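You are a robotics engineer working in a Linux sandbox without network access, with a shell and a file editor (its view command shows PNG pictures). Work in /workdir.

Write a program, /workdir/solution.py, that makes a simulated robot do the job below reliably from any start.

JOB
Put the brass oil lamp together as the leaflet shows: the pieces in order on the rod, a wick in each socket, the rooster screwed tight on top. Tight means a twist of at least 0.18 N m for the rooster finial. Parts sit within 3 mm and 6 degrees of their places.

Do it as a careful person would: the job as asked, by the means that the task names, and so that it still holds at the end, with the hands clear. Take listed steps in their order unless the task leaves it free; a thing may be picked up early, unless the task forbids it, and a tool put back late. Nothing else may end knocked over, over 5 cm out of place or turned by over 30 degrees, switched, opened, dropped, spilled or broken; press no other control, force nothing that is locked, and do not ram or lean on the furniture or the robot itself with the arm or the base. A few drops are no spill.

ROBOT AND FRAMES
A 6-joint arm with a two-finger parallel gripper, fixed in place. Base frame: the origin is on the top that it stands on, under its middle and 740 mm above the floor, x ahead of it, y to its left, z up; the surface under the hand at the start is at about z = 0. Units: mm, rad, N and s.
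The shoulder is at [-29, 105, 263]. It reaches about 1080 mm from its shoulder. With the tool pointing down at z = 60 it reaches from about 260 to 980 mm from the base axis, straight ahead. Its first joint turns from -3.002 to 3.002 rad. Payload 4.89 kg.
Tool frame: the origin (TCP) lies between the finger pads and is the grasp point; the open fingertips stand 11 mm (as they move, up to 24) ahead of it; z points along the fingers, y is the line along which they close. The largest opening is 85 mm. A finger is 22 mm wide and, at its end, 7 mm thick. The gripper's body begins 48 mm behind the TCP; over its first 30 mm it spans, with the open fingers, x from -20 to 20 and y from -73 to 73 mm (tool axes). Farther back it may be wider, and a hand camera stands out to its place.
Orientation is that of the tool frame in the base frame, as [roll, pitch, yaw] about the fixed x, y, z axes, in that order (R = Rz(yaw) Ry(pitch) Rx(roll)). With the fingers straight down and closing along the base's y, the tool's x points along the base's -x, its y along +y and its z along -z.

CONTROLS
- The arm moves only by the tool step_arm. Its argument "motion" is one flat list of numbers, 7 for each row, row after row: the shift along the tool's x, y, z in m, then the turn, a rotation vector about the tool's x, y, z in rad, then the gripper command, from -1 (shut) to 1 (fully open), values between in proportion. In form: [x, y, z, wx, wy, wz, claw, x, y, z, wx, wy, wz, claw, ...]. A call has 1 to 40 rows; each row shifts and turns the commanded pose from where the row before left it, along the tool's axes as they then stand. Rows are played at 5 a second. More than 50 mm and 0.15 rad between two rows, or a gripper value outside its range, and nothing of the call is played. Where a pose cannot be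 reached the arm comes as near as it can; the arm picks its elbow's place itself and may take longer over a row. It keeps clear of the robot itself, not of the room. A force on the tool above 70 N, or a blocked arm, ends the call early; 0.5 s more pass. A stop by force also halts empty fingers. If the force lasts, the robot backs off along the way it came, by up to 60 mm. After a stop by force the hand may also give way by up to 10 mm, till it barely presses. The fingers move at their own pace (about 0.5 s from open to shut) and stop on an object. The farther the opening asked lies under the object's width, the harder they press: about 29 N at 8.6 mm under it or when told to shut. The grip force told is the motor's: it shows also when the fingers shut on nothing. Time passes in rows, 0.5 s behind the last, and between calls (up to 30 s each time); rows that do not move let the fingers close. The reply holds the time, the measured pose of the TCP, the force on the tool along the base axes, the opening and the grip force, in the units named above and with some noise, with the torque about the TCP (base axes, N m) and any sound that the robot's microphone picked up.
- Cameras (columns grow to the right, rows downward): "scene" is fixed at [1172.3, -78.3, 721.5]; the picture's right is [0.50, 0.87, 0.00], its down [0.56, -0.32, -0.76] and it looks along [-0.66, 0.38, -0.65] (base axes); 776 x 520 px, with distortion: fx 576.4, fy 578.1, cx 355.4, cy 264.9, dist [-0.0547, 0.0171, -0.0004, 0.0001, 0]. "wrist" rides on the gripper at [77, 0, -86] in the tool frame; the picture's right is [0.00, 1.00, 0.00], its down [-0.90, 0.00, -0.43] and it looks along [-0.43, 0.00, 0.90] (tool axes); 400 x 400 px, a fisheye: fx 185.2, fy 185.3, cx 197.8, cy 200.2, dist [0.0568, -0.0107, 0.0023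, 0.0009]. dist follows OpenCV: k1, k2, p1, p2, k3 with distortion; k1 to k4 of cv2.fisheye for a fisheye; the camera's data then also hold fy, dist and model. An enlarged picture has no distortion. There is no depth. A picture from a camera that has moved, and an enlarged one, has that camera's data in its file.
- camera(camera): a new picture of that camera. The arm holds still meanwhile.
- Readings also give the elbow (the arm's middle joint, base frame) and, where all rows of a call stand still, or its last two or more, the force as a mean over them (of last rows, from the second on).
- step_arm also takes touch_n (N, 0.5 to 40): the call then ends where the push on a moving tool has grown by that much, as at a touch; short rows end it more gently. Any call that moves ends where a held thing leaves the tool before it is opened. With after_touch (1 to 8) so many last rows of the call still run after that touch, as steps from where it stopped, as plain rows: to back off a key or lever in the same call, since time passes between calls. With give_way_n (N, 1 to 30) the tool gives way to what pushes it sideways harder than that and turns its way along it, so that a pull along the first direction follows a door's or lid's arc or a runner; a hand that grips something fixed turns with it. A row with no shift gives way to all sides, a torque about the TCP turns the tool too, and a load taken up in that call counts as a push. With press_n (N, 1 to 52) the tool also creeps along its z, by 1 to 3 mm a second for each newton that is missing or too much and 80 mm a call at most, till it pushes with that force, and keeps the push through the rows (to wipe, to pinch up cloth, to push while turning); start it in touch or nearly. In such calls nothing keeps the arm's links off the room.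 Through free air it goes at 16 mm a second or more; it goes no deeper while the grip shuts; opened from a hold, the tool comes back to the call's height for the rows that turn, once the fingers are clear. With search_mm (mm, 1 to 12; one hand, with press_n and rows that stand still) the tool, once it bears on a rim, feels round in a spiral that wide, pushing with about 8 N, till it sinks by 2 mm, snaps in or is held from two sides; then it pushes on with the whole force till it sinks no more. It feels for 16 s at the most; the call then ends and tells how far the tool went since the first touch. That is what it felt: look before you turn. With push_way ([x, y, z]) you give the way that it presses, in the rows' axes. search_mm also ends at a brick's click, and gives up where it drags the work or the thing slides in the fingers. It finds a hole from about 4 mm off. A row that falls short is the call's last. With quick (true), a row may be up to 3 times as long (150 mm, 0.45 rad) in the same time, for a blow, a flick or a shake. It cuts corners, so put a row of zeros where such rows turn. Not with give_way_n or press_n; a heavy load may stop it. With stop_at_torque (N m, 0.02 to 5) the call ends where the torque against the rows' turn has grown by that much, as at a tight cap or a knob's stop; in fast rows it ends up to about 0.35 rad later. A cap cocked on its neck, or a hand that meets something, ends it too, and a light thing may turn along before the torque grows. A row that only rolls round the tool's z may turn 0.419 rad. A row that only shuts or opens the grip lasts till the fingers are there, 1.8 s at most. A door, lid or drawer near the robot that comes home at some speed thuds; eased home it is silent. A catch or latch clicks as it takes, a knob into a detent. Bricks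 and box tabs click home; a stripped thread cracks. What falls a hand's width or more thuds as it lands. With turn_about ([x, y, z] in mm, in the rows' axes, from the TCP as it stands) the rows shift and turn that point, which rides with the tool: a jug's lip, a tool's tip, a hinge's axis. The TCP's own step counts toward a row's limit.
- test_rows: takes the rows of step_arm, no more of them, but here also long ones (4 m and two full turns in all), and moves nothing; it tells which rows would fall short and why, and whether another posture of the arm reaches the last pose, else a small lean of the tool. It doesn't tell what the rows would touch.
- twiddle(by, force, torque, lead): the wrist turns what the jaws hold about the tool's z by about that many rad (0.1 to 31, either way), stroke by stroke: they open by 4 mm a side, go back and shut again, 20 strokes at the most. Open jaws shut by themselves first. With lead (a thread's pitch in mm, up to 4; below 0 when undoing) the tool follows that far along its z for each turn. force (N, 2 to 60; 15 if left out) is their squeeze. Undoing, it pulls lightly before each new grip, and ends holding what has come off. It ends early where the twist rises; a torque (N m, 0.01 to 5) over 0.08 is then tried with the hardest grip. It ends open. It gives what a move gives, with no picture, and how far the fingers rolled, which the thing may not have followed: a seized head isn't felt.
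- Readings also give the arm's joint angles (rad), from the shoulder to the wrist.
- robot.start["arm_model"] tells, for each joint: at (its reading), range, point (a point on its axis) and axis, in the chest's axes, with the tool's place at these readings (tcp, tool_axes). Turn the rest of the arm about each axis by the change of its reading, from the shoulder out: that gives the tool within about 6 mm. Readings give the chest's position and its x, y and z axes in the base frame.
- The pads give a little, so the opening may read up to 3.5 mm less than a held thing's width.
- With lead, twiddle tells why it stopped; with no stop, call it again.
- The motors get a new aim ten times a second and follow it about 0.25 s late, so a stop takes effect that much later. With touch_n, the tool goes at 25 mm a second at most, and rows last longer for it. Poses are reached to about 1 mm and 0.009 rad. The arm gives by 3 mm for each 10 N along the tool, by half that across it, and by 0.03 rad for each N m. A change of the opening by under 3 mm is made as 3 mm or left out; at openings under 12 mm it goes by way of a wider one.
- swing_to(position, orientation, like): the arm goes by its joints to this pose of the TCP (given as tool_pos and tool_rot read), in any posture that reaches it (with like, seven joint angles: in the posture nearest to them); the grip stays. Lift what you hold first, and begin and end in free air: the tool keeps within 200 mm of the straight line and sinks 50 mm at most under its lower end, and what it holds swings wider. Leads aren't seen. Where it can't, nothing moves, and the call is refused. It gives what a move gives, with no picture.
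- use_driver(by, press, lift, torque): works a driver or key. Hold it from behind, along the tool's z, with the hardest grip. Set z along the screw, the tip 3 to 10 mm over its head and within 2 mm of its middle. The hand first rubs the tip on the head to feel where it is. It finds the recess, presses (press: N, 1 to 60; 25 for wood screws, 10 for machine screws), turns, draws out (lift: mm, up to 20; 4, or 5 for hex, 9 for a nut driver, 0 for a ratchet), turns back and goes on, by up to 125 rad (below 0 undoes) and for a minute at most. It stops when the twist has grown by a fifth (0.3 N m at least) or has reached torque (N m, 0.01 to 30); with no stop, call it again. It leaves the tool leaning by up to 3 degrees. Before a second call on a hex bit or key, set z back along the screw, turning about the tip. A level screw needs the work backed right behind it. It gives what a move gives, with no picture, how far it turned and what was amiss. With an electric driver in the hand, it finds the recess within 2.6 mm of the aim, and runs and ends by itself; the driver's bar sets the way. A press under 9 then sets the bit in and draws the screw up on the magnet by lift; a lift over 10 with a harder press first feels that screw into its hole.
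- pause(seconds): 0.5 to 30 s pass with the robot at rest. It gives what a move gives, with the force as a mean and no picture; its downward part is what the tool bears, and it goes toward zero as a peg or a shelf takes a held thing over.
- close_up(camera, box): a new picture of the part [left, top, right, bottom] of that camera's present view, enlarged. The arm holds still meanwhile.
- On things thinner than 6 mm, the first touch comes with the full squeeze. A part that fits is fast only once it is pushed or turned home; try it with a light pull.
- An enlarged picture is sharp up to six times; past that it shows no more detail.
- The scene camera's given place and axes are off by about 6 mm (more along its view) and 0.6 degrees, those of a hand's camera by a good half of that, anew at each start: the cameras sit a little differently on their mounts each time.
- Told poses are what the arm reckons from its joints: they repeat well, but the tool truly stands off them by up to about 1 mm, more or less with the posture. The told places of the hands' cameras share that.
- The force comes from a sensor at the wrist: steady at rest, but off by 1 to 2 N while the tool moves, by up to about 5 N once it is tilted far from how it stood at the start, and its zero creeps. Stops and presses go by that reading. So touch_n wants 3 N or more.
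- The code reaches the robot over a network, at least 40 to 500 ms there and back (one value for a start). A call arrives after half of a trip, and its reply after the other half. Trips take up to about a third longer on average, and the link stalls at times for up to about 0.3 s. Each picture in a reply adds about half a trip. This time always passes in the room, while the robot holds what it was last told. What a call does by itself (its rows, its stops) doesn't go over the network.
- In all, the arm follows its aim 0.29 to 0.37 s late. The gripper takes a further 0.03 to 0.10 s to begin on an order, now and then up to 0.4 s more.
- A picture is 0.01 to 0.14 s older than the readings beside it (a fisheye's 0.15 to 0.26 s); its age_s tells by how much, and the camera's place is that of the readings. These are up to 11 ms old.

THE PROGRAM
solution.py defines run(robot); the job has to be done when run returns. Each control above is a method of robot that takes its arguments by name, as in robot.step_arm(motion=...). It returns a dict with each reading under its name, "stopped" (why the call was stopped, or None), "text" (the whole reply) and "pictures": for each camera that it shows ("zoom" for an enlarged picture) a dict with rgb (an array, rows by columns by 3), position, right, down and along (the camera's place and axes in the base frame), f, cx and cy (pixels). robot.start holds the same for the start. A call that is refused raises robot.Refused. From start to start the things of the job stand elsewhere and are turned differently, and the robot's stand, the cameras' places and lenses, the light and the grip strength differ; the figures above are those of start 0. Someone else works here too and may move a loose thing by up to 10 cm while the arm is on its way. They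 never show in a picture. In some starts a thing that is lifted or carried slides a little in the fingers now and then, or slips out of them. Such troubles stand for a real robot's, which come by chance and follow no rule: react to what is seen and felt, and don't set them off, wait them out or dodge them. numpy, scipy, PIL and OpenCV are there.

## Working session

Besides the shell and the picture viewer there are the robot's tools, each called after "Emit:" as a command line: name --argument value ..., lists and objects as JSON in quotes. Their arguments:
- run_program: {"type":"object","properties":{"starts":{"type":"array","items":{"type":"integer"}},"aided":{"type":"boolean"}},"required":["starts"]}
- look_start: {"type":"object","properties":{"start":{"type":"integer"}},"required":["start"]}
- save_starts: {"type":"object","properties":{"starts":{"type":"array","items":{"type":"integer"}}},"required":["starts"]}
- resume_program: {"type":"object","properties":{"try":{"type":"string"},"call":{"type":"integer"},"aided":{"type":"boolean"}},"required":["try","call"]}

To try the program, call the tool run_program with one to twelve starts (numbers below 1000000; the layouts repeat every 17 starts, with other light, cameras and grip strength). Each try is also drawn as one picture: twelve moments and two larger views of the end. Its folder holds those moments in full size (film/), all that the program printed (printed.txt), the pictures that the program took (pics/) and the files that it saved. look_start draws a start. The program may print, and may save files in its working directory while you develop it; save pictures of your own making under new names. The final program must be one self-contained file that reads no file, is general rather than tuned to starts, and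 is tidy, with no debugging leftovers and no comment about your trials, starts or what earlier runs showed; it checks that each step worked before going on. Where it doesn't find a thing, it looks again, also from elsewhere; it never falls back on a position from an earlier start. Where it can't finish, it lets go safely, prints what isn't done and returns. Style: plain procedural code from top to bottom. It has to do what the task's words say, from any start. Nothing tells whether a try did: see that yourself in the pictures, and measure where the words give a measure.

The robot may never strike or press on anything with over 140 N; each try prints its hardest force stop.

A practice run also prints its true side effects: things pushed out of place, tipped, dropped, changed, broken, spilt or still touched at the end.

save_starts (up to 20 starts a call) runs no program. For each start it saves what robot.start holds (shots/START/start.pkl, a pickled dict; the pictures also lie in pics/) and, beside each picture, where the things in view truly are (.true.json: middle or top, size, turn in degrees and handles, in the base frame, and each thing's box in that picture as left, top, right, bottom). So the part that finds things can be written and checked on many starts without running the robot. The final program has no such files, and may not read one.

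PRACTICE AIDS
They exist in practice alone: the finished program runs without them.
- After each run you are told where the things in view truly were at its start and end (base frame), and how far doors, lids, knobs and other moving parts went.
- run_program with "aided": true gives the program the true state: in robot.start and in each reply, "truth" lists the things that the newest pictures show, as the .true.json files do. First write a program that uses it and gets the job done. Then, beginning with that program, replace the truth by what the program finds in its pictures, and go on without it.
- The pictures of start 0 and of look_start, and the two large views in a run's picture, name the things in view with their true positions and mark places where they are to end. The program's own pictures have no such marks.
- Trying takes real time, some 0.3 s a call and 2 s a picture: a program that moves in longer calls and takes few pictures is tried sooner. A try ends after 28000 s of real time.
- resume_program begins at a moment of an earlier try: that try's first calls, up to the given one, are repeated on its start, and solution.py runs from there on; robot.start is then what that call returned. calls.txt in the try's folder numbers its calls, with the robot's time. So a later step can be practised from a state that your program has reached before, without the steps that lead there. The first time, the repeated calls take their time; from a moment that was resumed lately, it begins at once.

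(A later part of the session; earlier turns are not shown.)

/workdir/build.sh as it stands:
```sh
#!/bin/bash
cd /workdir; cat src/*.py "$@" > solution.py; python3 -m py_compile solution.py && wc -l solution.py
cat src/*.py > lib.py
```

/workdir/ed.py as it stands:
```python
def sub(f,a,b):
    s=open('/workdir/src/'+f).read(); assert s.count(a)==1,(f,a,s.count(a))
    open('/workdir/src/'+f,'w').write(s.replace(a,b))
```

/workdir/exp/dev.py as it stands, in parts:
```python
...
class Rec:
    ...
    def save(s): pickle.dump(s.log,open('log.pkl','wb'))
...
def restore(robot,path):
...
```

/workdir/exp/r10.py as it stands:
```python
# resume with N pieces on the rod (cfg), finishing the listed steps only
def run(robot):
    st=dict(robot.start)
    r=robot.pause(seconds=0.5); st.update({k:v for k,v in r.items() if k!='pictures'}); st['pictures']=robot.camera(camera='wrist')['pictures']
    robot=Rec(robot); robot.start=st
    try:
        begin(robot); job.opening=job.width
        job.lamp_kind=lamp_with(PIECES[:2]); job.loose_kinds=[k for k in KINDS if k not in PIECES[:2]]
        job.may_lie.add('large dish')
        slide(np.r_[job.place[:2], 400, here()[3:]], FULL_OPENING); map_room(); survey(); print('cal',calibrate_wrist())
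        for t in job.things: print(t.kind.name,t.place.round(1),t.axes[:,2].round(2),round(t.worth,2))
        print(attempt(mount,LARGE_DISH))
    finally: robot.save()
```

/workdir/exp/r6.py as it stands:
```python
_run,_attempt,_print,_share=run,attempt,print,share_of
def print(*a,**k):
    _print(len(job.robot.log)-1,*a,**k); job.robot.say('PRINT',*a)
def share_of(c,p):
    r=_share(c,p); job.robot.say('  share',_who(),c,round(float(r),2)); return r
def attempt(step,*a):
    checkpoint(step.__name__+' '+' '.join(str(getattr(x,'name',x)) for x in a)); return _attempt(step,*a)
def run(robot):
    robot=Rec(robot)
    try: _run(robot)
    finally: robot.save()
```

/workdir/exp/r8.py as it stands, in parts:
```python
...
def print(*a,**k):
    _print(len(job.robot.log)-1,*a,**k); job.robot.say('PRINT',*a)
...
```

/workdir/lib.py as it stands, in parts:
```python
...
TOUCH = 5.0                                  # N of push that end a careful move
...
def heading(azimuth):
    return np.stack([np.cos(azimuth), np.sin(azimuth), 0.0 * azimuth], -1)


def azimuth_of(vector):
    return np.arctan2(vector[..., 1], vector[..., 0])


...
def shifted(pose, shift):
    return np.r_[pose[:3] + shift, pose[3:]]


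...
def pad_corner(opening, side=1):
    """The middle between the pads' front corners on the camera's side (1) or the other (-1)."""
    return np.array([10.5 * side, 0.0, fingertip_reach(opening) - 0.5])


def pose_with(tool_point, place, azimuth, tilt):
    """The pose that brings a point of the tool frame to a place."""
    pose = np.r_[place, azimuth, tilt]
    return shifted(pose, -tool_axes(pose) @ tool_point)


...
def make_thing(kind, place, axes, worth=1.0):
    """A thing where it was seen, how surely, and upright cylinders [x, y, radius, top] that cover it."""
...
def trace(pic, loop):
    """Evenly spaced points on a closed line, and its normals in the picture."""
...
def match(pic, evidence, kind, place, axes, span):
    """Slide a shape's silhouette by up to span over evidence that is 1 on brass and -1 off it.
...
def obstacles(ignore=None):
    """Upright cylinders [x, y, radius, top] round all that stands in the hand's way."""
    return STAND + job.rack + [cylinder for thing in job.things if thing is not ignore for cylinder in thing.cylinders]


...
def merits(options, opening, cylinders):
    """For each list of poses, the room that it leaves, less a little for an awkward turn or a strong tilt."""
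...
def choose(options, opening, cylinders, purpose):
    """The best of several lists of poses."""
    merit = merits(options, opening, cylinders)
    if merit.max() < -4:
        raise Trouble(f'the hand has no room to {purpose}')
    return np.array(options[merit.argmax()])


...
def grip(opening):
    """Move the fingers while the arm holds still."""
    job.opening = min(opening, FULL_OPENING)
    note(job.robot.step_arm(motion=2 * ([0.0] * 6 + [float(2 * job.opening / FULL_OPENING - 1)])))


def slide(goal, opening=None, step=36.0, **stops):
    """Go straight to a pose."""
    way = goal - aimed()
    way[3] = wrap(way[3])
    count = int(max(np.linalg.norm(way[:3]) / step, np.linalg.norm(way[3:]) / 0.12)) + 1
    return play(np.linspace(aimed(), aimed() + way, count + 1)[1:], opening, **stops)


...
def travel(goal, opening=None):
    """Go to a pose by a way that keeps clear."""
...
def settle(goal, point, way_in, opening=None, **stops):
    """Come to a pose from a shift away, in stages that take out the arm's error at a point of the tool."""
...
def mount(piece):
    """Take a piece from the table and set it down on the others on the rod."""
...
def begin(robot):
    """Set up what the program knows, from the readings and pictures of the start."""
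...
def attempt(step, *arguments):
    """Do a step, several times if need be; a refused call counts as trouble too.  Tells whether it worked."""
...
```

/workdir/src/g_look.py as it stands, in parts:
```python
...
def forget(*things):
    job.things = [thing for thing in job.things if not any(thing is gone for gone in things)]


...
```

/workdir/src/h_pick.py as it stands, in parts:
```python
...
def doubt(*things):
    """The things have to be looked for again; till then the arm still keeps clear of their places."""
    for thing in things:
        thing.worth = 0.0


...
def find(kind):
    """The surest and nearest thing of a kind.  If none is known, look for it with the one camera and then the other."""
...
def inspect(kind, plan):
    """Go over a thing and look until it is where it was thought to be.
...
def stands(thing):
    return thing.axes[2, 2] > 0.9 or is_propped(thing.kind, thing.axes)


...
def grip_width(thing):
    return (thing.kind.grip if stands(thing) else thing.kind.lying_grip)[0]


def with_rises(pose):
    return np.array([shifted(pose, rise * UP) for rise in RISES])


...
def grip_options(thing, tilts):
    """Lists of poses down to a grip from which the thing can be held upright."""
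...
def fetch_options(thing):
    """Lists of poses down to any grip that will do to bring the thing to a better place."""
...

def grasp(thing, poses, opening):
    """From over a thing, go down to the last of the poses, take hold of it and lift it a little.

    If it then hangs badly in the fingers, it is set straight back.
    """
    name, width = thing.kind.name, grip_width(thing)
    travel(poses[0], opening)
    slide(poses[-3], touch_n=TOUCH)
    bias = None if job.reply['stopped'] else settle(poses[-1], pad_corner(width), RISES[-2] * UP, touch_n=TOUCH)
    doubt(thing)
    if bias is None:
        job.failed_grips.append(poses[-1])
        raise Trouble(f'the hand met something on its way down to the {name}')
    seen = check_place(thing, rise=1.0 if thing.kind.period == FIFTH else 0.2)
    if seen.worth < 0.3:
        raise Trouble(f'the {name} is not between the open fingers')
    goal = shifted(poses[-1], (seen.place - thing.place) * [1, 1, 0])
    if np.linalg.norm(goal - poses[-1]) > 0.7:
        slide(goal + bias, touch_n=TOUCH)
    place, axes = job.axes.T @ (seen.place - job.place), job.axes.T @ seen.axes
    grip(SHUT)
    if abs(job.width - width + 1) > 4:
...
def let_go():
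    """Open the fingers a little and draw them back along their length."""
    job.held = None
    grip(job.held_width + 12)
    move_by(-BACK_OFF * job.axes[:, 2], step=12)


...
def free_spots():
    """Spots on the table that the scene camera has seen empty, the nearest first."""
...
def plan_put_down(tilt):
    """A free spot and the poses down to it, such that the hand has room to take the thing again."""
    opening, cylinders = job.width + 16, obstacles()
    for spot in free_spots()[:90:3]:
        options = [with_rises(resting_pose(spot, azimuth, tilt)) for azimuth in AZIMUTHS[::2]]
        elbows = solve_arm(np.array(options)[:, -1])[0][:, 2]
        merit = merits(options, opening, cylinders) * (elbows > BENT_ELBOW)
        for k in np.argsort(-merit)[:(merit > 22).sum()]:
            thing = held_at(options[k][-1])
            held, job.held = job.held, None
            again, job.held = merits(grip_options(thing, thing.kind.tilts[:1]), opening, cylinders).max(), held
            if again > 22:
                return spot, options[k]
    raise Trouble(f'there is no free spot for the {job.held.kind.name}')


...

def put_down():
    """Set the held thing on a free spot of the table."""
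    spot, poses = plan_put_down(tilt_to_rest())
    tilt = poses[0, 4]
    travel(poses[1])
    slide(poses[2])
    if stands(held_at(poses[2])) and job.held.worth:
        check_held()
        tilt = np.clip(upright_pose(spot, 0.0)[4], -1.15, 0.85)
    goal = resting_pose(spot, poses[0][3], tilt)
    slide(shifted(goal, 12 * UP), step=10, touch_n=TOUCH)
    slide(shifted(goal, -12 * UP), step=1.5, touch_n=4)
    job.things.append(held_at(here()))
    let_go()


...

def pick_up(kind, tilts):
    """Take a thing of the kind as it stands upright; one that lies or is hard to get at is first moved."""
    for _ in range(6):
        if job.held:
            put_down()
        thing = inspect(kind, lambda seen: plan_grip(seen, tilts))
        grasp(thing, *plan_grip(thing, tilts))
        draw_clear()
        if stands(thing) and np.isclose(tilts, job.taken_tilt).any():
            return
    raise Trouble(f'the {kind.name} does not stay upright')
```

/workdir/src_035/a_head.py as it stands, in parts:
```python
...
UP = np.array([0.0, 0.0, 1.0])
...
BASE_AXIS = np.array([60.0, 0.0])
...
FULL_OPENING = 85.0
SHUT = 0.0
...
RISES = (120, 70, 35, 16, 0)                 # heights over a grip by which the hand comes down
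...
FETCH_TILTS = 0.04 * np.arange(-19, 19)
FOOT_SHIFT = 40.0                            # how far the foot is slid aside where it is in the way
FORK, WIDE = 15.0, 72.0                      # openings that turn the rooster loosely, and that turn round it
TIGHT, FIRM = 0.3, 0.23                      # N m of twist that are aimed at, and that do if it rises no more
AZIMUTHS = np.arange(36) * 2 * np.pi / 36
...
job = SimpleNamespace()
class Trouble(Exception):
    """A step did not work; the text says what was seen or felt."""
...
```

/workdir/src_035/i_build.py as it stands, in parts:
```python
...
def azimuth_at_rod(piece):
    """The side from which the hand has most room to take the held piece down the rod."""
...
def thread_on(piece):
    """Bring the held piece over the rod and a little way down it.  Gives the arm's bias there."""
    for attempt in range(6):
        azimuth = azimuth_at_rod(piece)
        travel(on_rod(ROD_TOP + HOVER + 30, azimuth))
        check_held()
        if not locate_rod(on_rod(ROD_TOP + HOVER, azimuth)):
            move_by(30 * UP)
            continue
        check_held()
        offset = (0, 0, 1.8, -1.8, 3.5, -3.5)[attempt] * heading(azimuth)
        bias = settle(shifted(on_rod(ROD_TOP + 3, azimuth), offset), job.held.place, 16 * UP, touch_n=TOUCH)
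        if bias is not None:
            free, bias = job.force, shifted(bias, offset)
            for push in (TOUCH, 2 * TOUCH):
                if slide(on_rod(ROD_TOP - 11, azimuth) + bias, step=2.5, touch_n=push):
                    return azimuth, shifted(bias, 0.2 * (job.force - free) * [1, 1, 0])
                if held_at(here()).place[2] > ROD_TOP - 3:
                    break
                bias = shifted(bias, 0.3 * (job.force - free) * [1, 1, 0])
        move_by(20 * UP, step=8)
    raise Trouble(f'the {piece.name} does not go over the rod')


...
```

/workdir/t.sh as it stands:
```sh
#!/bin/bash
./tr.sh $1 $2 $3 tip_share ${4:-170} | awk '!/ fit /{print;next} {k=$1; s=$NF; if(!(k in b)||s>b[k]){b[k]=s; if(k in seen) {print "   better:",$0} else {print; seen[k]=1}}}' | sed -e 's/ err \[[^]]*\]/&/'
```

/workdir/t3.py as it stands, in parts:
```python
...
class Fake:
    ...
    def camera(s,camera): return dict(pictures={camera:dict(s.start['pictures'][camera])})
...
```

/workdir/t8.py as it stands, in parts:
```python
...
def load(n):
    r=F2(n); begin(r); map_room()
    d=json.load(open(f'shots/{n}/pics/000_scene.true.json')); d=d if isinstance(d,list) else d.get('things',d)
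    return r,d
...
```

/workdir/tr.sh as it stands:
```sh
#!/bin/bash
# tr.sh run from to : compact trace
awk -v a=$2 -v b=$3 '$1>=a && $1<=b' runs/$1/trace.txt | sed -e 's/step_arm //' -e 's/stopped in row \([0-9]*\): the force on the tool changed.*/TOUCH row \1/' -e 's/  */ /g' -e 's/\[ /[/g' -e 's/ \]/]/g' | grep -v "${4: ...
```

```bash
cd /workdir && ./t.sh 036_start2021 13 45 | cut -c1-200
```

```text
13 travel<inspect t 218.0 n 36 [159.3 -379.7 169.1] err [-0.7 0.2 -0.2] F [-0.5 -1.1 -1.1] T [0.08 -0.03 -0.01] w 42.1 
14 rec wrist large dish [169.6 -381.9 32.1] 0.75
15 travel<grasp t 220.3 n 3 [169.3 -382.3 170.2] err [-0.5 0.5 -0.1] F [-0.8 -0.6 -1.2] T [0.04 -0.13 -0.04] w 42.1 
16 grasp<pick_up t 224.9 n 5 [169.1 -382.8 84.9] err [-0.7 -0. -0.4] F [-0.6 -1. -0.7] T [0.12 -0.09 -0.03] w 42.1 
17 settle<grasp t 226.8 n 3 [169.5 -382.5 65.6] err [-0.3 0.3 -0.7] F [-0.4 -0.5 -1.] T [0.07 -0.04 -0.01] w 42.1 
18 settle<grasp t 228.3 n 3 [169.3 -382.5 57.9] err [-0.7 0.5 -0.4] F [-0.6 -0.8 -0.8] T [0.09 -0.09 -0.02] w 42.1 
19 settle<grasp t 229.7 n 3 [170.2 -383.3 52.9] err [-0.3 0. -0.2] F [-0.4 -0.9 -1.] T [0.11 -0.02 -0.01] w 42.1 
20 settle<grasp t 231.1 n 3 [169.4 -382.5 50.] err [-0.6 0.3 -0.6] F [-0.9 -0.8 -1.1] T [0.16 -0.09 -0.04] w 42.1 
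21 fit check_place<grasp large dish [170.25 -386.26 18.84] d [-0.86 0.8 0.48] turn [0.3 0.1 0.3] share 0.61
22 grasp<pick_up t 232.7 n 3 [168.9 -381.9 50.] err [-0.6 0.4 -0.9] F [-0.8 -0.9 -1.2] T [0.14 -0.08 -0.03] w 42.1 
23 grip<grasp t 234.1 n 2 [169. -381.8 50.] err [-0.5 0.5 -0.9] F [-0.6 -0.7 -0.5] T [0.13 0.02 0.] w 23.2 
24 grasp<pick_up t 235.8 n 5 [169.2 -381.6 72.5] err [-0.3 0.7 -0.4] F [-0.4 -0.5 -4.9] T [0.16 -0.02 -0.02] w 23.2 
25 fit check_held<grasp large dish [170.02 -386.89 41.96] d [-0.57 0.1 0.29] turn [0. 0. 0.] share 0.6
   better: 25 fit check_held<grasp large dish [169.98 -386.12 41.63] d [-0.61 0.87 -0.04] turn [-0.2 -0.1 -0.] share 0.62
26 travel<thread_on t 243.9 n 34 [295.2 -453.5 310.9] err [-0.5 -0.1 -0.4] F [1.1 -1.2 -3.7] T [0.21 0.12 0.03] w 23.2 
27 fit check_held<thread_on large dish [298.63 -459.56 280.39] d [-0.22 -0.05 -0.09] turn [0. 0. 0.] share 0.2
   better: 27 fit check_held<thread_on large dish [298.25 -457.82 280.25] d [-0.6 1.69 -0.24] turn [2.2 0.7 -1.3] share 0.32
   better: 27 fit check_held<thread_on large dish [298.94 -460.39 276.64] d [0.09 -0.87 -3.84] turn [-0.7 0. -0.2] share 0.62
   better: 27 fit check_held<thread_on large dish [298.6 -460.21 276.67] d [-0.25 -0.69 0.19] turn [-0.7 -0.1 -0.2] share 0.65
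28 locate_rod<thread_on t 246.2 n 5 [265.4 -465.2 284.8] err [-1.2 0.2 -0.4] F [1.3 -1.1 -3.4] T [0.14 0.2 -0.04] w 23.2 
30 locate_rod<thread_on t 248.3 n 6 [324.7 -441.1 284.6] err [-1. -0.3 -0.6] F [0.6 -1.5 -3.5] T [0.17 0.04 0.08] w 23.2 
32 fit check_held<thread_on large dish [327.89 -447.33 250.27] d [-0.04 -0.02 0.] turn [0. 0. 0.] share 0.64
33 settle<thread_on t 250.8 n 3 [306.6 -449.1 292.] err [-0.8 0.1 -0.2] F [1. -1.4 -3.5] T [0.2 0.15 0.] w 23.2 
34 settle<thread_on t 252.3 n 3 [307. -449.4 283.4] err [-0.9 -0.1 -0.2] F [0.5 -1.5 -3.3] T [0.25 0.1 0.08] w 23.2 
35 settle<thread_on t 253.7 n 3 [306.8 -449.8 278.5] err [-1.2 -0.6 -0.3] F [0.7 -1.5 -3.4] T [0.21 0.11 0.04] w 23.2 
36 settle<thread_on t 255.0 n 3 [306.9 -448.5 276.6] err [-1.4 0.2 0.1] F [1. -1.2 -3.4] T [0.19 0.17 0.] w 23.2 
37 thread_on<mount t 257.4 n 8 [307.4 -449.6 262.1] err [-1.2 -0.2 -0.1] F [0.8 -1.7 -3.3] T [0.25 0.11 0.05] w 23.2 
38 lower<set_on_stack t 263.6 n 27 [307.9 -450. 140.7] err [-0.6 -0.4 -0.5] F [-2.4 -2.7 -2.1] T [0.16 0.18 -0.01] w 23.2 
39 lower<set_on_stack t 265.5 n 8 [307.8 -450.3 135.4] err [-0.7 -0.7 2.2] F [0.3 -1.6 -2.3] T [0.2 0.17 0.01] w 23.2 TOUCH row 7
40 grip<let_go t 266.9 n 2 [307.8 -450.3 135.3] err [-0.7 -0.7 -0.1] F [0.9 -1.3 -0.2] T [0.16 0.12 0.02] w 34.7 
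41 let_go<lower t 268.9 n 6 [297.2 -425.4 171.5] err [-1. -0.6 -0.] F [0.7 -1.4 -0.6] T [0.17 0.08 0.03] w 34.7 
42 fit check_place<seen_on_rod large dish [311.21 -456.62 100.18] d [1.09 -0.63 -0.82] turn [0. 0. 0.] share 0.58
   better: 42 fit check_place<seen_on_rod large dish [311.65 -457.92 100.21] d [0.03 0.67 -0.79] turn [0. 0. 0.2] share 0.59
```

```bash
cd /workdir && ./build.sh exp/dev.py exp/r6.py
```

```text
1894 solution.py
```

Emit:
run_program --starts '[30011,30010,2021]' --aided true

```text
start 30011: the program ran to its end; ended at 818 s after 499 calls; force stops 0; side effects: none; picture: runs/037_start30011/film.png
truly, at the start (base frame, mm): oil lamp foot middle [163.0, 554.0, 119.0], turned -33.0 degrees; tall baluster middle [172.0, 385.0, 24.0], turned -82.0 degrees; flat lamp collar middle [314.0, 746.0, 7.0], turned -117.0 degrees; large oil dish middle [-1.0, 363.0, 14.0], turned 39.0 degrees; ball bead middle [241.0, 449.0, 13.0], turned -151.0 degrees; waisted baluster middle [336.0, 662.0, 16.0], turned 35.0 degrees; small oil dish middle [85.0, 887.0, 12.0], turned -44.0 degrees; cone bead middle [368.0, 501.0, 10.0], turned -130.0 degrees; lamp wick middle [266.0, 511.0, 18.0], turned 160.0 degrees; lamp wick middle [118.0, 658.0, 18.0], turned 61.0 degrees; lamp wick middle [-11.0, 532.0, 18.0], turned -79.0 degrees; lamp wick middle [53.0, 650.0, 18.0], turned 156.0 degrees; lamp wick middle [320.0, 905.0, 18.0], turned -165.0 degrees; rooster finial middle [538.0, 724.0, 10.0], turned -79.0 degrees
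truly, at the end (base frame, mm): oil lamp foot middle [163.0, 553.0, 119.0], turned -33.0 degrees; tall baluster middle [163.0, 553.0, 64.0], turned -33.0 degrees; large oil dish middle [160.0, 548.0, 115.0], turned -28.0 degrees; ball bead middle [163.0, 553.0, 141.0], turned -148.0 degrees; waisted baluster middle [163.0, 553.0, 170.0], turned 32.0 degrees; small oil dish middle [166.0, 550.0, 198.0], turned 45.0 degrees; cone bead middle [163.0, 553.0, 219.0], turned -115.0 degrees; lamp wick middle [157.0, 595.0, 123.0], turned -95.0 degrees; lamp wick middle [201.0, 572.0, 123.0], turned -22.0 degrees; lamp wick middle [120.0, 560.0, 123.0], turned 172.0 degrees; lamp wick middle [143.0, 515.0, 123.0], turned -103.0 degrees; lamp wick middle [193.0, 522.0, 123.0], turned -102.0 degrees; rooster finial middle [581.0, 792.0, 10.0], turned 45.0 degrees
97 Trouble: the hand met something on its way down to the large dish.
461 Trouble: the rooster has slipped out of the fingers.
467 Trouble: the hand has no room to take the rooster.
472 Trouble: the hand has no room to take the rooster.
477 Trouble: the hand has no room to take the rooster.
482 Trouble: the hand has no room to take the rooster.
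487 Trouble: the hand has no room to take the rooster.
492 Trouble: the hand has no room to take the rooster.
497 Trouble: the hand has no room to take the rooster.
499 Not done: start the rooster on the thread; screw the rooster down; turn the rooster tight; see to the wick in socket 1; see to the wick in socket 2; see to the wick in socket 3; see to the wick in socket 4; see to the wick in socket 5; take the hand away.

start 30010: the program ran to its end; ended at 1071 s after 528 calls; force stops 0; side effects: none; picture: runs/037_start30010/film.png
truly, at the start (base frame, mm): oil lamp foot middle [258.0, -525.0, 119.0], turned -74.0 degrees; tall baluster middle [231.0, -394.0, 24.0], turned -108.0 degrees; flat lamp collar middle [108.0, -677.0, 7.0], turned -4.0 degrees; large oil dish middle [368.0, -166.0, 14.0], turned 116.0 degrees; ball bead middle [143.0, -299.0, 13.0], turned 17.0 degrees; waisted baluster middle [496.0, -536.0, 16.0], turned -57.0 degrees; small oil dish middle [195.0, -797.0, 12.0], turned 158.0 degrees; cone bead middle [133.0, -361.0, 10.0], turned 154.0 degrees; lamp wick middle [594.0, -708.0, 18.0], turned -71.0 degrees; lamp wick middle [484.0, -700.0, 18.0], turned -23.0 degrees; lamp wick middle [292.0, -691.0, 18.0], turned -166.0 degrees; lamp wick middle [493.0, -818.0, 18.0], turned 10.0 degrees; lamp wick middle [389.0, -899.0, 18.0], turned 164.0 degrees; rooster finial middle [45.0, -577.0, 10.0], turned 2.0 degrees; lamp leaflet middle [588.0, -190.0, 133.0], turned -90.0 degrees
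truly, at the end (base frame, mm): oil lamp foot middle [258.0, -525.0, 119.0], turned -75.0 degrees; tall baluster middle [258.0, -525.0, 64.0], turned -68.0 degrees; large oil dish middle [257.0, -529.0, 114.0], turned -14.0 degrees; ball bead middle [258.0, -524.0, 141.0], turned -152.0 degrees; waisted baluster middle [258.0, -524.0, 170.0], turned 141.0 degrees; small oil dish middle [261.0, -522.0, 197.0], turned 128.0 degrees; cone bead middle [258.0, -524.0, 219.0], turned -128.0 degrees; lamp wick middle [248.0, -565.0, 123.0], turned 83.0 degrees; lamp wick middle [295.0, -547.0, 123.0], turned 111.0 degrees; lamp wick middle [291.0, -496.0, 123.0], turned 11.0 degrees; lamp wick middle [242.0, -484.0, 123.0], turned -39.0 degrees; lamp wick middle [215.0, -527.0, 123.0], turned -124.0 degrees; rooster finial middle [259.0, -524.0, 261.0], turned -168.0 degrees
528 The lamp is assembled and the rooster is tight.

start 2021: the program ran to its end; ended at 1071 s after 532 calls; force stops 0; side effects: none; picture: runs/037_start2021/film.png
truly, at the start (base frame, mm): oil lamp foot middle [311.0, -459.0, 119.0], turned 91.0 degrees; tall baluster middle [97.0, -395.0, 24.0], turned -8.0 degrees; flat lamp collar middle [246.0, -609.0, 7.0], turned -168.0 degrees; large oil dish middle [337.0, -179.0, 14.0], turned 109.0 degrees; ball bead middle [178.0, -412.0, 13.0], turned -52.0 degrees; waisted baluster middle [443.0, -476.0, 16.0], turned -101.0 degrees; small oil dish middle [279.0, -800.0, 12.0], turned -136.0 degrees; cone bead middle [149.0, -630.0, 10.0], turned -19.0 degrees; lamp wick middle [477.0, -416.0, 18.0], turned 149.0 degrees; lamp wick middle [105.0, -694.0, 18.0], turned 92.0 degrees; lamp wick middle [363.0, -361.0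, 18.0], turned 135.0 degrees; lamp wick middle [595.0, -581.0, 18.0], turned 74.0 degrees; lamp wick middle [366.0, -709.0, 18.0], turned -149.0 degrees; rooster finial middle [41.0, -673.0, 10.0], turned -81.0 degrees; lamp leaflet middle [542.0, -174.0, 133.0], turned -89.0 degrees
truly, at the end (base frame, mm): oil lamp foot middle [311.0, -458.0, 119.0], turned 91.0 degrees; tall baluster middle [311.0, -458.0, 64.0], turned 68.0 degrees; large oil dish middle [310.0, -464.0, 114.0], turned -8.0 degrees; ball bead middle [310.0, -459.0, 141.0], turned -173.0 degrees; waisted baluster middle [311.0, -458.0, 170.0], turned 49.0 degrees; small oil dish middle [309.0, -455.0, 197.0], turned -153.0 degrees; cone bead middle [311.0, -458.0, 219.0], turned 7.0 degrees; lamp wick middle [268.0, -466.0, 123.0], turned 70.0 degrees; lamp wick middle [305.0, -501.0, 123.0], turned 23.0 degrees; lamp wick middle [349.0, -477.0, 123.0], turned 29.0 degrees; lamp wick middle [291.0, -421.0, 123.0], turned -37.0 degrees; lamp wick middle [341.0, -428.0, 123.0], turned -103.0 degrees; rooster finial middle [309.0, -459.0, 261.0], turned 19.0 degrees; lamp leaflet middle [542.0, -174.0, 133.0], turned -89.0 degrees
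356 Trouble: the cone bead has slipped out of the fingers.
532 The lamp is assembled and the rooster is tight.
```

```bash
cd /workdir && ./t.sh 037_start30011 90 98 | cut -c1-190; echo ....; ./t.sh 037_start30011 108 132 | grep -v "^ *better" | cut -c1-190; echo ...; grep -n "rooster\|PRINT" runs/037_start30011/trace.txt | grep -v "better" | tail -32 | cut -c1-150; ./t.sh 037_start30011 455 462 | cut -c1-190
```

```text
90 fit check_place<seen_on_rod flat collar [162.58 552.75 87.61] d [0.35 1.53 -0.39] turn [0. 0. 0.] share 0.69
90 share seen_on_rod<set_on_stack brass 1.0
90 CHECKPOINT mount large dish
91 travel<inspect t 149.8 n 15 [6.8 363.6 152.1] err [1.2 -1. 0.7] F [-0.2 -0.6 -0.9] T [0.04 0.03 0.04] w 42.1 
92 rec wrist large dish [-2.9 366.3 14.7] 0.77
92 rec wrist wick [-9.8 531.5 11.6] 0.97
93 travel<grasp t 156.9 n 28 [-7.5 362.2 151.5] err [2. -0.3 0.1] F [-1.1 0.1 1.5] T [-0.21 -0.01 -0.12] w 42.1 
94 grasp<pick_up t 161.5 n 5 [-7.8 362.1 65.9] err [1.7 -0.4 -0.5] F [-1.2 0.4 1.8] T [-0.15 0.04 -0.06] w 42.1 
95 settle<grasp t 163.4 n 3 [-7.9 362. 47.8] err [1.6 -0.5 0.4] F [-0.8 0.5 1.7] T [-0.17 0.05 -0.04] w 42.1 
96 settle<grasp t 164.9 n 3 [-9.4 362.5 38.5] err [1.6 -0.5 0.3] F [-1.1 0.7 1.3] T [-0.18 -0.01 -0.08] w 42.1 
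97 settle<grasp t 166.1 n 3 [-9.8 362.5 35.2] err [1.3 -0.4 1.7] F [-2. 0.3 5.6] T [-0.22 0.09 -0.06] w 42.5 TOUCH row 3
97 PRINT Trouble: the hand met something on its way down to the large dish.
98 recover<attempt t 169.7 n 9 [-9.7 362.4 95.8] err [1.4 -0.6 0.6] F [-1.2 1.2 0.9] T [-0.24 -0.01 -0.14] w 42.1 
....
108 travel<inspect t 189.2 n 30 [-60.2 380.1 151.5] err [1.4 0.3 0.1] F [-0.1 -0.4 -0.9] T [0.07 0.09 0.01] w 42.1 
109 rec wrist large dish [-71.6 382.1 14.7] 0.78
110 travel<grasp t 191.1 n 3 [-63.1 378.9 151.4] err [1.4 -0.6 0.] F [0.1 -0.2 -0.8] T [0.04 0.02 0.01] w 42.1 
111 grasp<pick_up t 195.7 n 5 [-63.2 379.3 66.9] err [1.3 -0.2 0.5] F [0.4 -0.6 -0.4] T [0.07 0. -0.01] w 42.1 
112 settle<grasp t 197.6 n 3 [-63.1 379.3 47.3] err [1.4 -0.2 -0.1] F [-0.1 -0.3 -0.6] T [0.04 -0.02 0.01] w 42.1 
113 settle<grasp t 199.3 n 3 [-64.3 379. 39.] err [1.6 -0.6 0.3] F [-0.2 -0.4 -0.4] T [0.04 -0.06 0.02] w 42.1 
114 settle<grasp t 200.7 n 3 [-64.6 379.7 33.3] err [1.4 -0.3 -0.2] F [0.3 -0.4 -0.4] T [0.03 -0.02 0.04] w 42.1 
115 settle<grasp t 202.1 n 3 [-64.7 379.9 32.1] err [1.2 0.2 0.5] F [-0. -0.2 -0.1] T [0.01 -0.05 0.03] w 42.1 
116 fit check_place<grasp large dish [-72.27 382.16 0.03] d [-0.7 0.09 0.03] turn [0. 0. -0.2] share 0.6
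117 grasp<pick_up t 204.1 n 3 [-65.3 379.3 31.1] err [1.4 -0.1 0.2] F [0.2 -0.2 -0.5] T [0.03 0.01 0.02] w 42.1 
118 grip<grasp t 205.4 n 2 [-65.2 379.3 31.2] err [1.5 -0.1 0.3] F [0.4 -0.7 0.7] T [-0.14 0.03 -0.03] w 24.1 
119 grasp<pick_up t 207.2 n 5 [-65.7 379.1 53.] err [1. -0.3 0.1] F [0.3 -0.6 -4.7] T [0.08 0.05 -0.02] w 24.1 
120 fit check_held<grasp large dish [-72.36 381.14 21.55] d [-0.01 0.23 0.22] turn [0. 0. 0.] share 0.51
121 travel<thread_on t 212.1 n 18 [162.3 544.1 312.2] err [1.1 -0.6 0.3] F [-0.8 0.2 -2.4] T [-0.2 -0.12 -0.09] w 23.0 
122 fit check_held<thread_on large dish [164.41 550.66 281.47] d [0.71 -0.14 -0.04] turn [0. 0. 0.] share 0.39
123 locate_rod<thread_on t 214.6 n 5 [194.3 542. 282.] err [1.6 -0.5 0.6] F [-1.4 -0.1 -1.9] T [-0.2 -0.16 -0.11] w 23.0 
125 locate_rod<thread_on t 216.9 n 6 [130.7 553.4 282.3] err [1. -0.4 0.9] F [-0.9 0. -2.1] T [-0.19 -0.01 0.] w 23.0 
127 fit check_held<thread_on large dish [132.66 556.5 251.78] d [0.45 -0.08 0.01] turn [0. 0. 0.] share 0.58
128 settle<thread_on t 220.1 n 3 [161.8 545.9 289.1] err [1.5 -0.8 0.7] F [-1.2 -0.3 -2.7] T [-0.16 -0.09 -0.07] w 23.0 
129 settle<thread_on t 221.6 n 3 [160.1 546.9 279.9] err [1.3 -0.6 1.1] F [-0.9 0.2 -1.8] T [-0.26 -0.07 -0.05] w 23.0 
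130 settle<thread_on t 223.0 n 3 [160.5 546.4 274.7] err [1.6 -0.9 1.] F [-1.2 -0.2 -2.] T [-0.2 -0.11 -0.07] w 23.0 
131 settle<thread_on t 224.4 n 3 [159.4 547.1 271.6] err [0.8 -0.5 0.3] F [-1.1 -0.2 -1.9] T [-0.24 -0.08 -0.03] w 23.0 
132 thread_on<mount t 225.8 n 8 [159.9 546.5 270.2] err [0.5 -0.7 12.1] F [-0.9 0.4 -1.4] T [-0.28 -0.08 -0.06] w 23.0 TOUCH row 4
...
1732:456   fit check_place<grasp rooster [569.36 729.73  14.91] d [-0.65  0.49 -0.38] turn [-0.   0.   0.7] share 0.44
1733:456   fit check_place<grasp rooster [566.94 731.34  15.25] d [-1.56 -0.51 -0.04] turn [-0.   0.   0.6] share 0.19
1734:456   fit check_place<grasp rooster [566.08 731.85  15.35] d [0.57 0.   0.07] turn [-0.   0.   0.9] share 0.18
1735:456   fit check_place<grasp rooster [567.34 729.24  15.03] d [ 3.33 -0.01 -0.26] turn [-0.   0.   0.2] share 0.5
1736:456   fit check_place<grasp rooster [566.36 726.81  15.28] d [ 0.85  0.16 -0.01] turn [-0.   0.  -0.4] share 0.24
1737:456   fit check_place<grasp rooster [569.29 726.52  15.32] d [ 0.78 -0.13  0.04] turn [-0.   0.  -0.6] share 0.13
1741:460   fit check_held<grasp rooster [567.53 728.93  37.31] d [-0.01  0.45  0.45] turn [0. 0. 0.] share 0.4
1742:460   fit check_held<grasp rooster [570.57 729.08  36.85] d [ 3.02  0.6  -0.  ] turn [-0.8 -0.8 -0.8] share 0.54
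1743:460   fit check_held<grasp rooster [568.8  728.9   33.78] d [ 1.25  0.43 -3.07] turn [-3.1  3.4 -1.1] share 0.48
1744:460   fit check_held<grasp rooster [569.15 728.75  39.26] d [ 1.79  0.33 -3.75] turn [0.2 8.  0.6] share 0.14
1745:460   fit check_held<grasp rooster [569.78 729.04  38.13] d [ 2.03  0.53 -1.81] turn [-2.8  4.5 -0.7] share 0.22
1746:460   fit check_held<grasp rooster [568.46 728.89  33.32] d [ 1.72  0.56 -0.55] turn [-0.5  0.6 -1.1] share 0.25
1747:460   fit check_held<grasp rooster [568.61 728.86  31.42] d [3.24 0.81 0.31] turn [-2.   0.4  0.4] share 0.22
1748:460   fit check_held<grasp rooster [570.51 729.18  33.8 ] d [2.96 0.7  0.94] turn [-3.5 -0.2 -0.7] share 0.27
1749:460   fit check_held<grasp rooster [569.64 728.96  30.01] d [2.09 0.48 1.15] turn [ 0.6 -2.7  0.5] share 0.08
1750:460   fit check_held<grasp rooster [567.87 728.28  23.9 ] d [ 0.32 -0.19 -0.96] turn [2.9 2.4 0.9] share 0.1
1752:461 PRINT Trouble: the rooster has slipped out of the fingers.
1785:467   rec scene rooster [588.3 783.2  12.7] 0.56
1786:467 PRINT Trouble: the hand has no room to take the rooster.
1818:472   rec scene rooster [588.3 783.2  12.7] 0.57
1819:472 PRINT Trouble: the hand has no room to take the rooster.
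1851:477   rec scene rooster [588.3 783.2  12.7] 0.56
1852:477 PRINT Trouble: the hand has no room to take the rooster.
1884:482   rec scene rooster [588.3 783.2  12.7] 0.56
1885:482 PRINT Trouble: the hand has no room to take the rooster.
1917:487   rec scene rooster [588.3 783.1  12.7] 0.57
1918:487 PRINT Trouble: the hand has no room to take the rooster.
1950:492   rec scene rooster [588.3 783.2  12.7] 0.56
1951:492 PRINT Trouble: the hand has no room to take the rooster.
1983:497   rec scene rooster [588.3 783.2  12.7] 0.59
1984:497 PRINT Trouble: the hand has no room to take the rooster.
1987:499 PRINT Not done: start the rooster on the thread; screw the rooster down; turn the rooster tight; see to the wick in socket 1; see to the wick
455 settle<grasp t 768.6 n 3 [541.5 724.3 28.8] err [-0.1 1.8 -0.] F [-1.4 0.7 1.6] T [-0.15 0.05 -0.07] w 42.5 
456 fit check_place<grasp rooster [567.84 729.32 14.92] d [0.83 0.07 -0.37] turn [0. -0. -0.2] share 0.54
457 grasp<pick_up t 770.4 n 3 [542.8 723.6 29.2] err [-0.1 1.4 0.2] F [-1.5 0.7 1.2] T [-0.14 -0.02 -0.09] w 42.5 
458 grip<grasp t 771.8 n 2 [542.8 723.5 29.3] err [-0.1 1.3 0.3] F [-1.5 1.1 1.6] T [-0.21 0.01 -0.16] w 25.6 
459 grasp<pick_up t 773.5 n 5 [543. 723.4 51.4] err [0.1 1.2 0.4] F [-1.2 1. -0.5] T [-0.18 -0.01 -0.15] w 25.6 
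460 fit check_held<grasp rooster [567.53 728.93 37.31] d [-0.01 0.45 0.45] turn [0. 0. 0.] share 0.4
   better: 460 fit check_held<grasp rooster [570.57 729.08 36.85] d [3.02 0.6 -0.] turn [-0.8 -0.8 -0.8] share 0.54
461 travel<put_down t 775.6 n 29 [539.9 718.2 100.4] err [33.5 106.9 7.2] F [-1.6 1.3 1.2] T [-0.23 -0.06 -0.15] w 0.0 stopped in row 4: the held thing left the tool; the
461 PRINT Trouble: the rooster has slipped out of the fingers.
462 grip<recover t 777.2 n 2 [539.7 718.2 100.] err [-0.2 0. -0.4] F [-1.5 1.2 1.1] T [-0.24 -0.05 -0.16] w 38.2 
```

```bash
cd /workdir && ./t.sh 037_start30011 132 175 | grep -v "^ *better" | grep -v "settle<" | cut -c1-150; python3 - <<'E'
import pickle,numpy as np
L=pickle.load(open('/workdir/runs/037_start30011/log.pkl','rb'))
for i in (120,122,127,136,141,150,155):
    for k in range(i,i-4,-1):
        T=L[k][2].get('truth')
        if T:
            print(k,[(t['name'],t['centre'],t.get('tilt')) for t in T if 'large' in t['name'] or 'foot' in t['name']]); break
E
grep -c "thread_on<mount.*TOUCH" runs/03[1237]_*/trace.txt | awk -F: '$2>0' | tr '\n' ' '
```

```text
132 thread_on<mount t 225.8 n 8 [159.9 546.5 270.2] err [0.5 -0.7 12.1] F [-0.9 0.4 -1.4] T [-0.28 -0.08 -0.06] w 23.0 TOUCH row 4
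133 thread_on<mount t 227.6 n 5 [159.7 547.4 289.7] err [1. -0.1 -0.4] F [-0.9 0.3 -2.8] T [-0.16 -0.08 -0.05] w 23.0 
134 travel<thread_on t 229.0 n 3 [162. 545.9 311.4] err [1.3 -0.7 0.] F [-1. 0. -2.6] T [-0.18 -0.07 -0.03] w 23.0 
135 fit check_held<thread_on large dish [163.73 549.19 280.78] d [0.18 -0.01 0.01] turn [0. 0. 0.] share 0.6
136 locate_rod<thread_on t 231.3 n 5 [193.6 542.7 280.7] err [1.2 -1. -0.7] F [-0.9 -0.2 -2.6] T [-0.16 -0.1 -0.03] w 23.0 
138 locate_rod<thread_on t 233.7 n 7 [130.2 549.1 281.2] err [1.6 -0.3 -0.2] F [-0.6 0. -2.3] T [-0.19 -0.04 -0.01] w 23.0 
140 fit check_held<thread_on large dish [132.24 552.26 250.55] d [0.08 -0.02 -0.02] turn [0. 0. 0.] share 0.58
145 thread_on<mount t 242.6 n 8 [160.9 546.4 270.1] err [1.1 -0.9 11.1] F [-1.3 0.1 -1.5] T [-0.25 -0.16 -0.08] w 23.0 TOUCH row 3
146 thread_on<mount t 244.4 n 5 [161.4 546.1 289.3] err [1.5 -0.7 -0.8] F [-1. -0.1 -2.9] T [-0.12 -0.11 -0.06] w 23.0 
147 travel<thread_on t 245.9 n 3 [161.9 545.2 311.1] err [1.3 -1.1 -0.3] F [-1. -0.3 -2.7] T [-0.12 -0.1 -0.05] w 23.0 
148 fit check_held<thread_on large dish [163.67 548.59 280.23] d [0.05 -0.01 -0.01] turn [0. 0. 0.] share 0.57
149 locate_rod<thread_on t 248.2 n 5 [193.9 543.1 281.3] err [1.5 -0.3 -0.1] F [-1.5 -0.3 -2.1] T [-0.2 -0.17 -0.1] w 23.0 
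151 locate_rod<thread_on t 250.6 n 7 [129.8 548.6 280.7] err [1.1 -0.6 -0.7] F [-1.3 0.1 -2.3] T [-0.22 -0.1 -0.06] w 23.0 
153 fit check_held<thread_on large dish [131.56 551.85 250.04] d [-0.03 -0.02 -0.06] turn [0. 0. 0.] share 0.58
158 thread_on<mount t 259.6 n 8 [161. 545.7 269.5] err [2.2 -1.1 10.2] F [-0.4 -0.8 -1.2] T [-0.17 -0.1 -0.02] w 23.0 TOUCH row 4
159 thread_on<mount t 261.4 n 5 [160.7 546. 289.] err [1.5 -0.6 -0.6] F [-1.4 -0. -2.8] T [-0.15 -0.17 -0.1] w 23.0 
160 travel<thread_on t 262.8 n 3 [161.7 545.9 311.3] err [1.1 -1.3 -0.2] F [-1.1 -0.1 -2.3] T [-0.14 -0.12 -0.06] w 23.0 
161 fit check_held<thread_on large dish [163.74 549.76 280.77] d [0.03 -0.01 -0.02] turn [0. 0. 0.] share 0.58
162 locate_rod<thread_on t 265.1 n 5 [193.7 543.7 281.2] err [1.3 -0.7 -0.3] F [-1.4 0. -1.9] T [-0.23 -0.16 -0.13] w 23.0 
164 locate_rod<thread_on t 267.6 n 7 [130.4 549.5 280.9] err [1.7 -0.6 -0.6] F [-1.2 -0.2 -2.2] T [-0.15 -0.14 -0.07] w 23.0 
166 fit check_held<thread_on large dish [131.94 552.93 250.49] d [-0. -0.02 -0.04] turn [0. 0. 0.] share 0.59
171 thread_on<mount t 276.5 n 8 [161.1 549.3 270.2] err [1.4 -0.3 11.6] F [-1.5 -0.2 -1.7] T [-0.18 -0.17 -0.08] w 23.0 TOUCH row 4
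172 thread_on<mount t 278.3 n 5 [161.2 548.8 290.4] err [1.4 -0.9 0.2] F [-1.2 -0. -2.8] T [-0.14 -0.11 -0.08] w 23.0 
173 travel<thread_on t 279.7 n 3 [161.5 546.2 311.4] err [0.9 -0.9 -0.1] F [-1.3 -0.4 -2.5] T [-0.14 -0.15 -0.09] w 23.0 
174 fit check_held<thread_on large dish [163.15 549.48 281.01] d [0.08 -0.01 -0.] turn [0. 0. 0.] share 0.59
175 locate_rod<thread_on t 282.0 n 5 [193.8 543. 281.1] err [1.4 -1.3 -0.4] F [-1.1 0.2 -1.8] T [-0.28 -0.09 -0.03] w 23.0 
120 [('oil lamp foot', [163.0, 553.0, 119.0], 0), ('large oil dish', [-70.0, 378.0, 35.0], 1)]
122 [('oil lamp foot', [163.0, 553.0, 119.0], 0), ('large oil dish', [161.0, 549.0, 294.0], 0)]
127 [('oil lamp foot', [163.0, 553.0, 119.0], 0), ('large oil dish', [130.0, 558.0, 264.0], 1)]
136 [('oil lamp foot', [163.0, 553.0, 119.0], 0), ('large oil dish', [192.0, 548.0, 263.0], 0)]
141 [('oil lamp foot', [163.0, 553.0, 119.0], 0), ('large oil dish', [161.0, 550.0, 270.0], 0)]
150 [('oil lamp foot', [163.0, 553.0, 119.0], 0), ('large oil dish', [192.0, 548.0, 263.0], 1)]
155 [('oil lamp foot', [163.0, 553.0, 119.0], 0), ('large oil dish', [159.0, 551.0, 262.0], 1)]
```

```bash
cd /workdir && ./t.sh 037_start30011 175 205 | grep -v "^ *better" | grep -v "settle<\|locate_rod" | cut -c1-150; for r in runs/03[1237]_*; do [ -f $r/trace.txt ] && python3 - $r <<'E'
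import sys,re
T=open(sys.argv[1]+'/trace.txt').read().split('\n'); cur=None; c={}
for l in T:
    if 'CHECKPOINT' in l: cur=l.split('CHECKPOINT')[1].strip()
    if re.match(r'\d+ step_arm thread_on<mount',l) and "row's line" in l: c[cur]=c.get(cur,0)+1
if c: print(sys.argv[1][5:],c)
E
done
```

```text
179 fit check_held<thread_on large dish [131.27 552.46 250.34] d [-0.09 -0.01 -0.05] turn [0. 0. 0.] share 0.57
184 thread_on<mount t 294.4 n 8 [161.1 543.6 259.] err [1.7 -0.7 0.6] F [1.1 -0.5 -1.1] T [-0.22 -0.2 -0.09] w 23.0 
185 lower<set_on_stack t 300.6 n 27 [161.3 543.5 137.9] err [1.5 -0.7 0.5] F [2.3 0.3 -1.] T [-0.22 -0.17 -0.12] w 23.0 
186 lower<set_on_stack t 302.4 n 8 [161.3 543.5 132.7] err [1.5 -0.7 3.3] F [0.3 -1. -1.6] T [-0.18 -0.06 0.] w 23.0 TOUCH row 6
187 grip<let_go t 303.8 n 2 [160.5 543. 132.4] err [0.7 -1.2 -0.3] F [-0.4 -0.6 0.5] T [-0.09 -0.08 -0.01] w 36.0 
188 let_go<lower t 305.8 n 6 [157.6 515.8 167.6] err [0.1 -0.7 -0.5] F [-0.9 -0.5 0.8] T [-0.08 -0.1 -0.04] w 36.0 
189 fit check_place<seen_on_rod large dish [161.83 551.81 100.97] d [-0.7 0.61 -0.03] turn [0. 0. 1.2] share 0.3
189 share seen_on_rod<set_on_stack brass 1.0
189 CHECKPOINT set_wick 0
190 travel<inspect t 314.2 n 33 [116.2 658.5 158.1] err [0.9 -0.5 -0.2] F [0.2 1.1 -1.3] T [-0.17 -0.01 -0.07] w 28.1 
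191 rec wrist wick [52.2 651.4 11.6] 0.76
191 rec wrist wick [117.6 659.7 11.6] 0.73
191 rec wrist wick [-11. 533.1 11.6] 0.92
191 rec wrist wick [267.3 512.7 11.6] 0.97
192 travel<grasp t 316.3 n 4 [118.5 658.9 158.6] err [1. -0.9 0.3] F [0.3 1. -1.1] T [-0.18 0.04 -0.07] w 28.1 
193 grasp<pick_up t 320.9 n 5 [118.6 658.8 73.3] err [1.1 -1. 0.] F [0.2 0.7 -0.6] T [-0.14 -0.03 -0.02] w 28.1 
198 fit check_place<grasp wick [118.24 658.7 0.05] d [0.66 -0.97 0.05] turn [0. 0. 0.] share 0.8
199 grasp<pick_up t 328.7 n 3 [118.6 658. 37.6] err [0.9 -1.4 -0.3] F [0. 1. -0.4] T [-0.18 -0.01 -0.04] w 28.1 
200 grip<grasp t 330.3 n 2 [118.6 658. 37.5] err [0.9 -1.4 -0.4] F [-0. 1.1 -0.4] T [-0.19 -0.02 -0.04] w 11.9 
201 grasp<pick_up t 332.1 n 5 [118.2 658.7 59.9] err [0.5 -0.7 0.] F [0.1 0.8 -1.1] T [-0.16 -0.04 -0.05] w 11.9 
202 fit check_held<grasp wick [118.54 659.64 22.55] d [0.18 -0.31 0.41] turn [0. 0. 0.] share 0.71
203 travel<bring_wick t 341.4 n 40 [201.3 615.9 250.5] err [-0.1 0. 0.7] F [0. 0.9 0.] T [-0.14 -0.03 0.05] w 11.9 
204 travel<bring_wick t 344.5 n 12 [199.5 570.7 263.1] err [-0.9 -0.5 0.8] F [0.4 0.3 -1.1] T [-0.03 0.05 0.] w 11.9 
205 fit check_held<bring_wick wick [200.9 570.58 225.38] d [0.11 0.01 -0.12] turn [0. 0. 0.] share 0.7
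031_start1004 {'mount large dish': 1}
031_start1011 {'mount flat collar': 1, 'mount large dish': 1}
031_start1014 {'mount waisted baluster': 1}
031_start1015 {'mount ball bead': 1, 'mount waisted baluster': 1}
031_start1017 {'mount large dish': 2, 'mount waisted baluster': 1, 'mount cone bead': 1}
031_start1023 {'mount flat collar': 1}
031_start1027 {'mount flat collar': 1}
031_start1033 {'mount ball bead': 1}
033_start1034 {'mount large dish': 1, 'mount small dish': 1}
033_start1036 {'mount ball bead': 1}
033_start1044 {'mount large dish': 1}
037_start2021 {'mount flat collar': 1}
037_start30010 {'mount flat collar': 3, 'mount waisted baluster': 1, 'mount small dish': 1}
037_start30011 {'mount flat collar': 1, 'mount large dish': 4, 'mount small dish': 2}
```

```bash
cd /workdir && python3 - <<'E'
from ed import sub
sub('i_build.py', """    for attempt in range(6):
        azimuth = azimuth_at_rod(piece)""", """    for farther in (0, 0, 1.8, -1.8, 3.5, -3.5, 5.2, -5.2):
        azimuth = azimuth_at_rod(piece)""")
sub('i_build.py', "(0, 0, 1.8, -1.8, 3.5, -3.5)[attempt] * heading(azimuth)", "farther * heading(azimuth)")
sub('h_pick.py', """    opening, cylinders = job.width + 16, obstacles()
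    for spot in free_spots()[:90:3]:
""", """    opening, cylinders, spots = job.width + 16, obstacles(), free_spots()
    for needed, spot in [(22, spot) for spot in spots[::3]] + [(12, spot) for spot in spots]:
""")
sub('h_pick.py', "(merit > 22).sum()", "(merit > needed).sum()")
sub('h_pick.py', "if again > 22:", "if again > needed:")
sub('h_pick.py', '''def grasp(thing, poses, opening):
    """From over a thing, go down to the last of the poses, take hold of it and lift it a little.

    If it then hangs badly in the fingers, it is set straight back.
    """
    name, width = thing.kind.name, grip_width(thing)
    travel(poses[0], opening)
    slide(poses[-3], touch_n=TOUCH)
    bias = None if job.reply['stopped'] else settle(poses[-1], pad_corner(width), RISES[-2] * UP, touch_n=TOUCH)
    doubt(thing)
    if bias is None:
        job.failed_grips.append(poses[-1])
        raise Trouble(f'the hand met something on its way down to the {name}')
''', '''def go_down_to(thing, poses, opening):
    """From over a thing, bring the open fingers down to the last of the poses.  Gives the arm's bias there."""
    travel(poses[0], opening)
    slide(poses[-3], touch_n=TOUCH)
    bias = None if job.reply['stopped'] else settle(poses[-1], pad_corner(opening), RISES[-2] * UP, touch_n=TOUCH)
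    doubt(thing)
    if bias is None:
        job.failed_grips.append(poses[-1])
        raise Trouble(f'the hand met something on its way down to the {thing.kind.name}')
    return bias


def grasp(thing, poses, opening):
    """Take hold of a thing and lift it a little.  If it then hangs badly in the fingers, set it straight back."""
    name, width = thing.kind.name, grip_width(thing)
    bias = go_down_to(thing, poses, opening)
''')
sub('h_pick.py', '''def pick_up(kind, tilts):''', '''def is_stranded(thing):
    """Whether a thing lies so that the hand cannot come at it along its axis."""
    if stands(thing):
        return False
    options = grip_options(thing, ()) + fetch_options(thing)
    return merits(options, grip_width(thing) + 16, obstacles(thing)).max() < -4


def plan_pinch(thing):
    """Poses down to where the fingers can pinch a lying thing from any side, and their opening."""
    opening = min(2 * np.linalg.norm((np.vstack(thing.parts) - thing.middle)[:, :2], axis=1).max() + 12, FULL_OPENING)
    options = [with_rises(pose_with(pad_corner(SHUT, np.sign(tilt)), np.r_[thing.middle[:2], 3], azimuth, tilt))
               for tilt in FETCH_TILTS[::2] for azimuth in AZIMUTHS]
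    return choose(options, opening, obstacles(thing), f'reach the {thing.kind.name}'), opening


def drag_aside(thing):
    """Pinch a thing and slide it some way over the table toward a free spot."""
    poses, opening = plan_pinch(thing)
    toward = [*free_spots()[:60:3], np.r_[BASE_AXIS, 0]]
    goals = [shifted(poses[-1], DRAG * heading(azimuth_of(spot - thing.middle))) for spot in toward]
    goal = choose([np.linspace(poses[-1], goal, 7)[1:] for goal in goals], opening, obstacles(thing), 'drag it')[-1]
    bias = go_down_to(thing, poses, opening)
    grip(SHUT)
    job.held_width = job.width
    slide(goal + bias, step=8, touch_n=15)
    forget(thing)
    job.things.append(make_thing(thing.kind, thing.place + (job.place - poses[-1, :3]) * [1, 1, 0], thing.axes))
    let_go()


def pick_up(kind, tilts):''')
sub('h_pick.py', """            put_down()
        thing = inspect(""", """            put_down()
        if is_stranded(find(kind)):
            drag_aside(inspect(kind, plan_pinch))
            continue
        thing = inspect(""")
sub('a_head.py', """FORK, WIDE =""", """DRAG = 90.0                                  # how far a piece is slid where the hand cannot take it
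FORK, WIDE =""")
E
./build.sh
cat > exp/r11.py <<'E'
# resume: everything but the rooster is on
def run(robot):
    st=dict(robot.start)
    r=robot.pause(seconds=0.5); st.update({k:v for k,v in r.items() if k!='pictures'}); st['pictures']=robot.camera(camera='wrist')['pictures']
    robot=Rec(robot); robot.start=st
    try:
        begin(robot); restore(robot,sorted(__import__('glob').glob('/workdir/runs/037_start30011/ck_*.pkl'))[-1]); job.aim_place,job.aim_axes,job.opening=job.place,job.axes,job.width
        print(attempt(start_rooster))
    finally: robot.save()
E
./build.sh exp/dev.py exp/r11.py
```

```text
1875 solution.py
1930 solution.py
```

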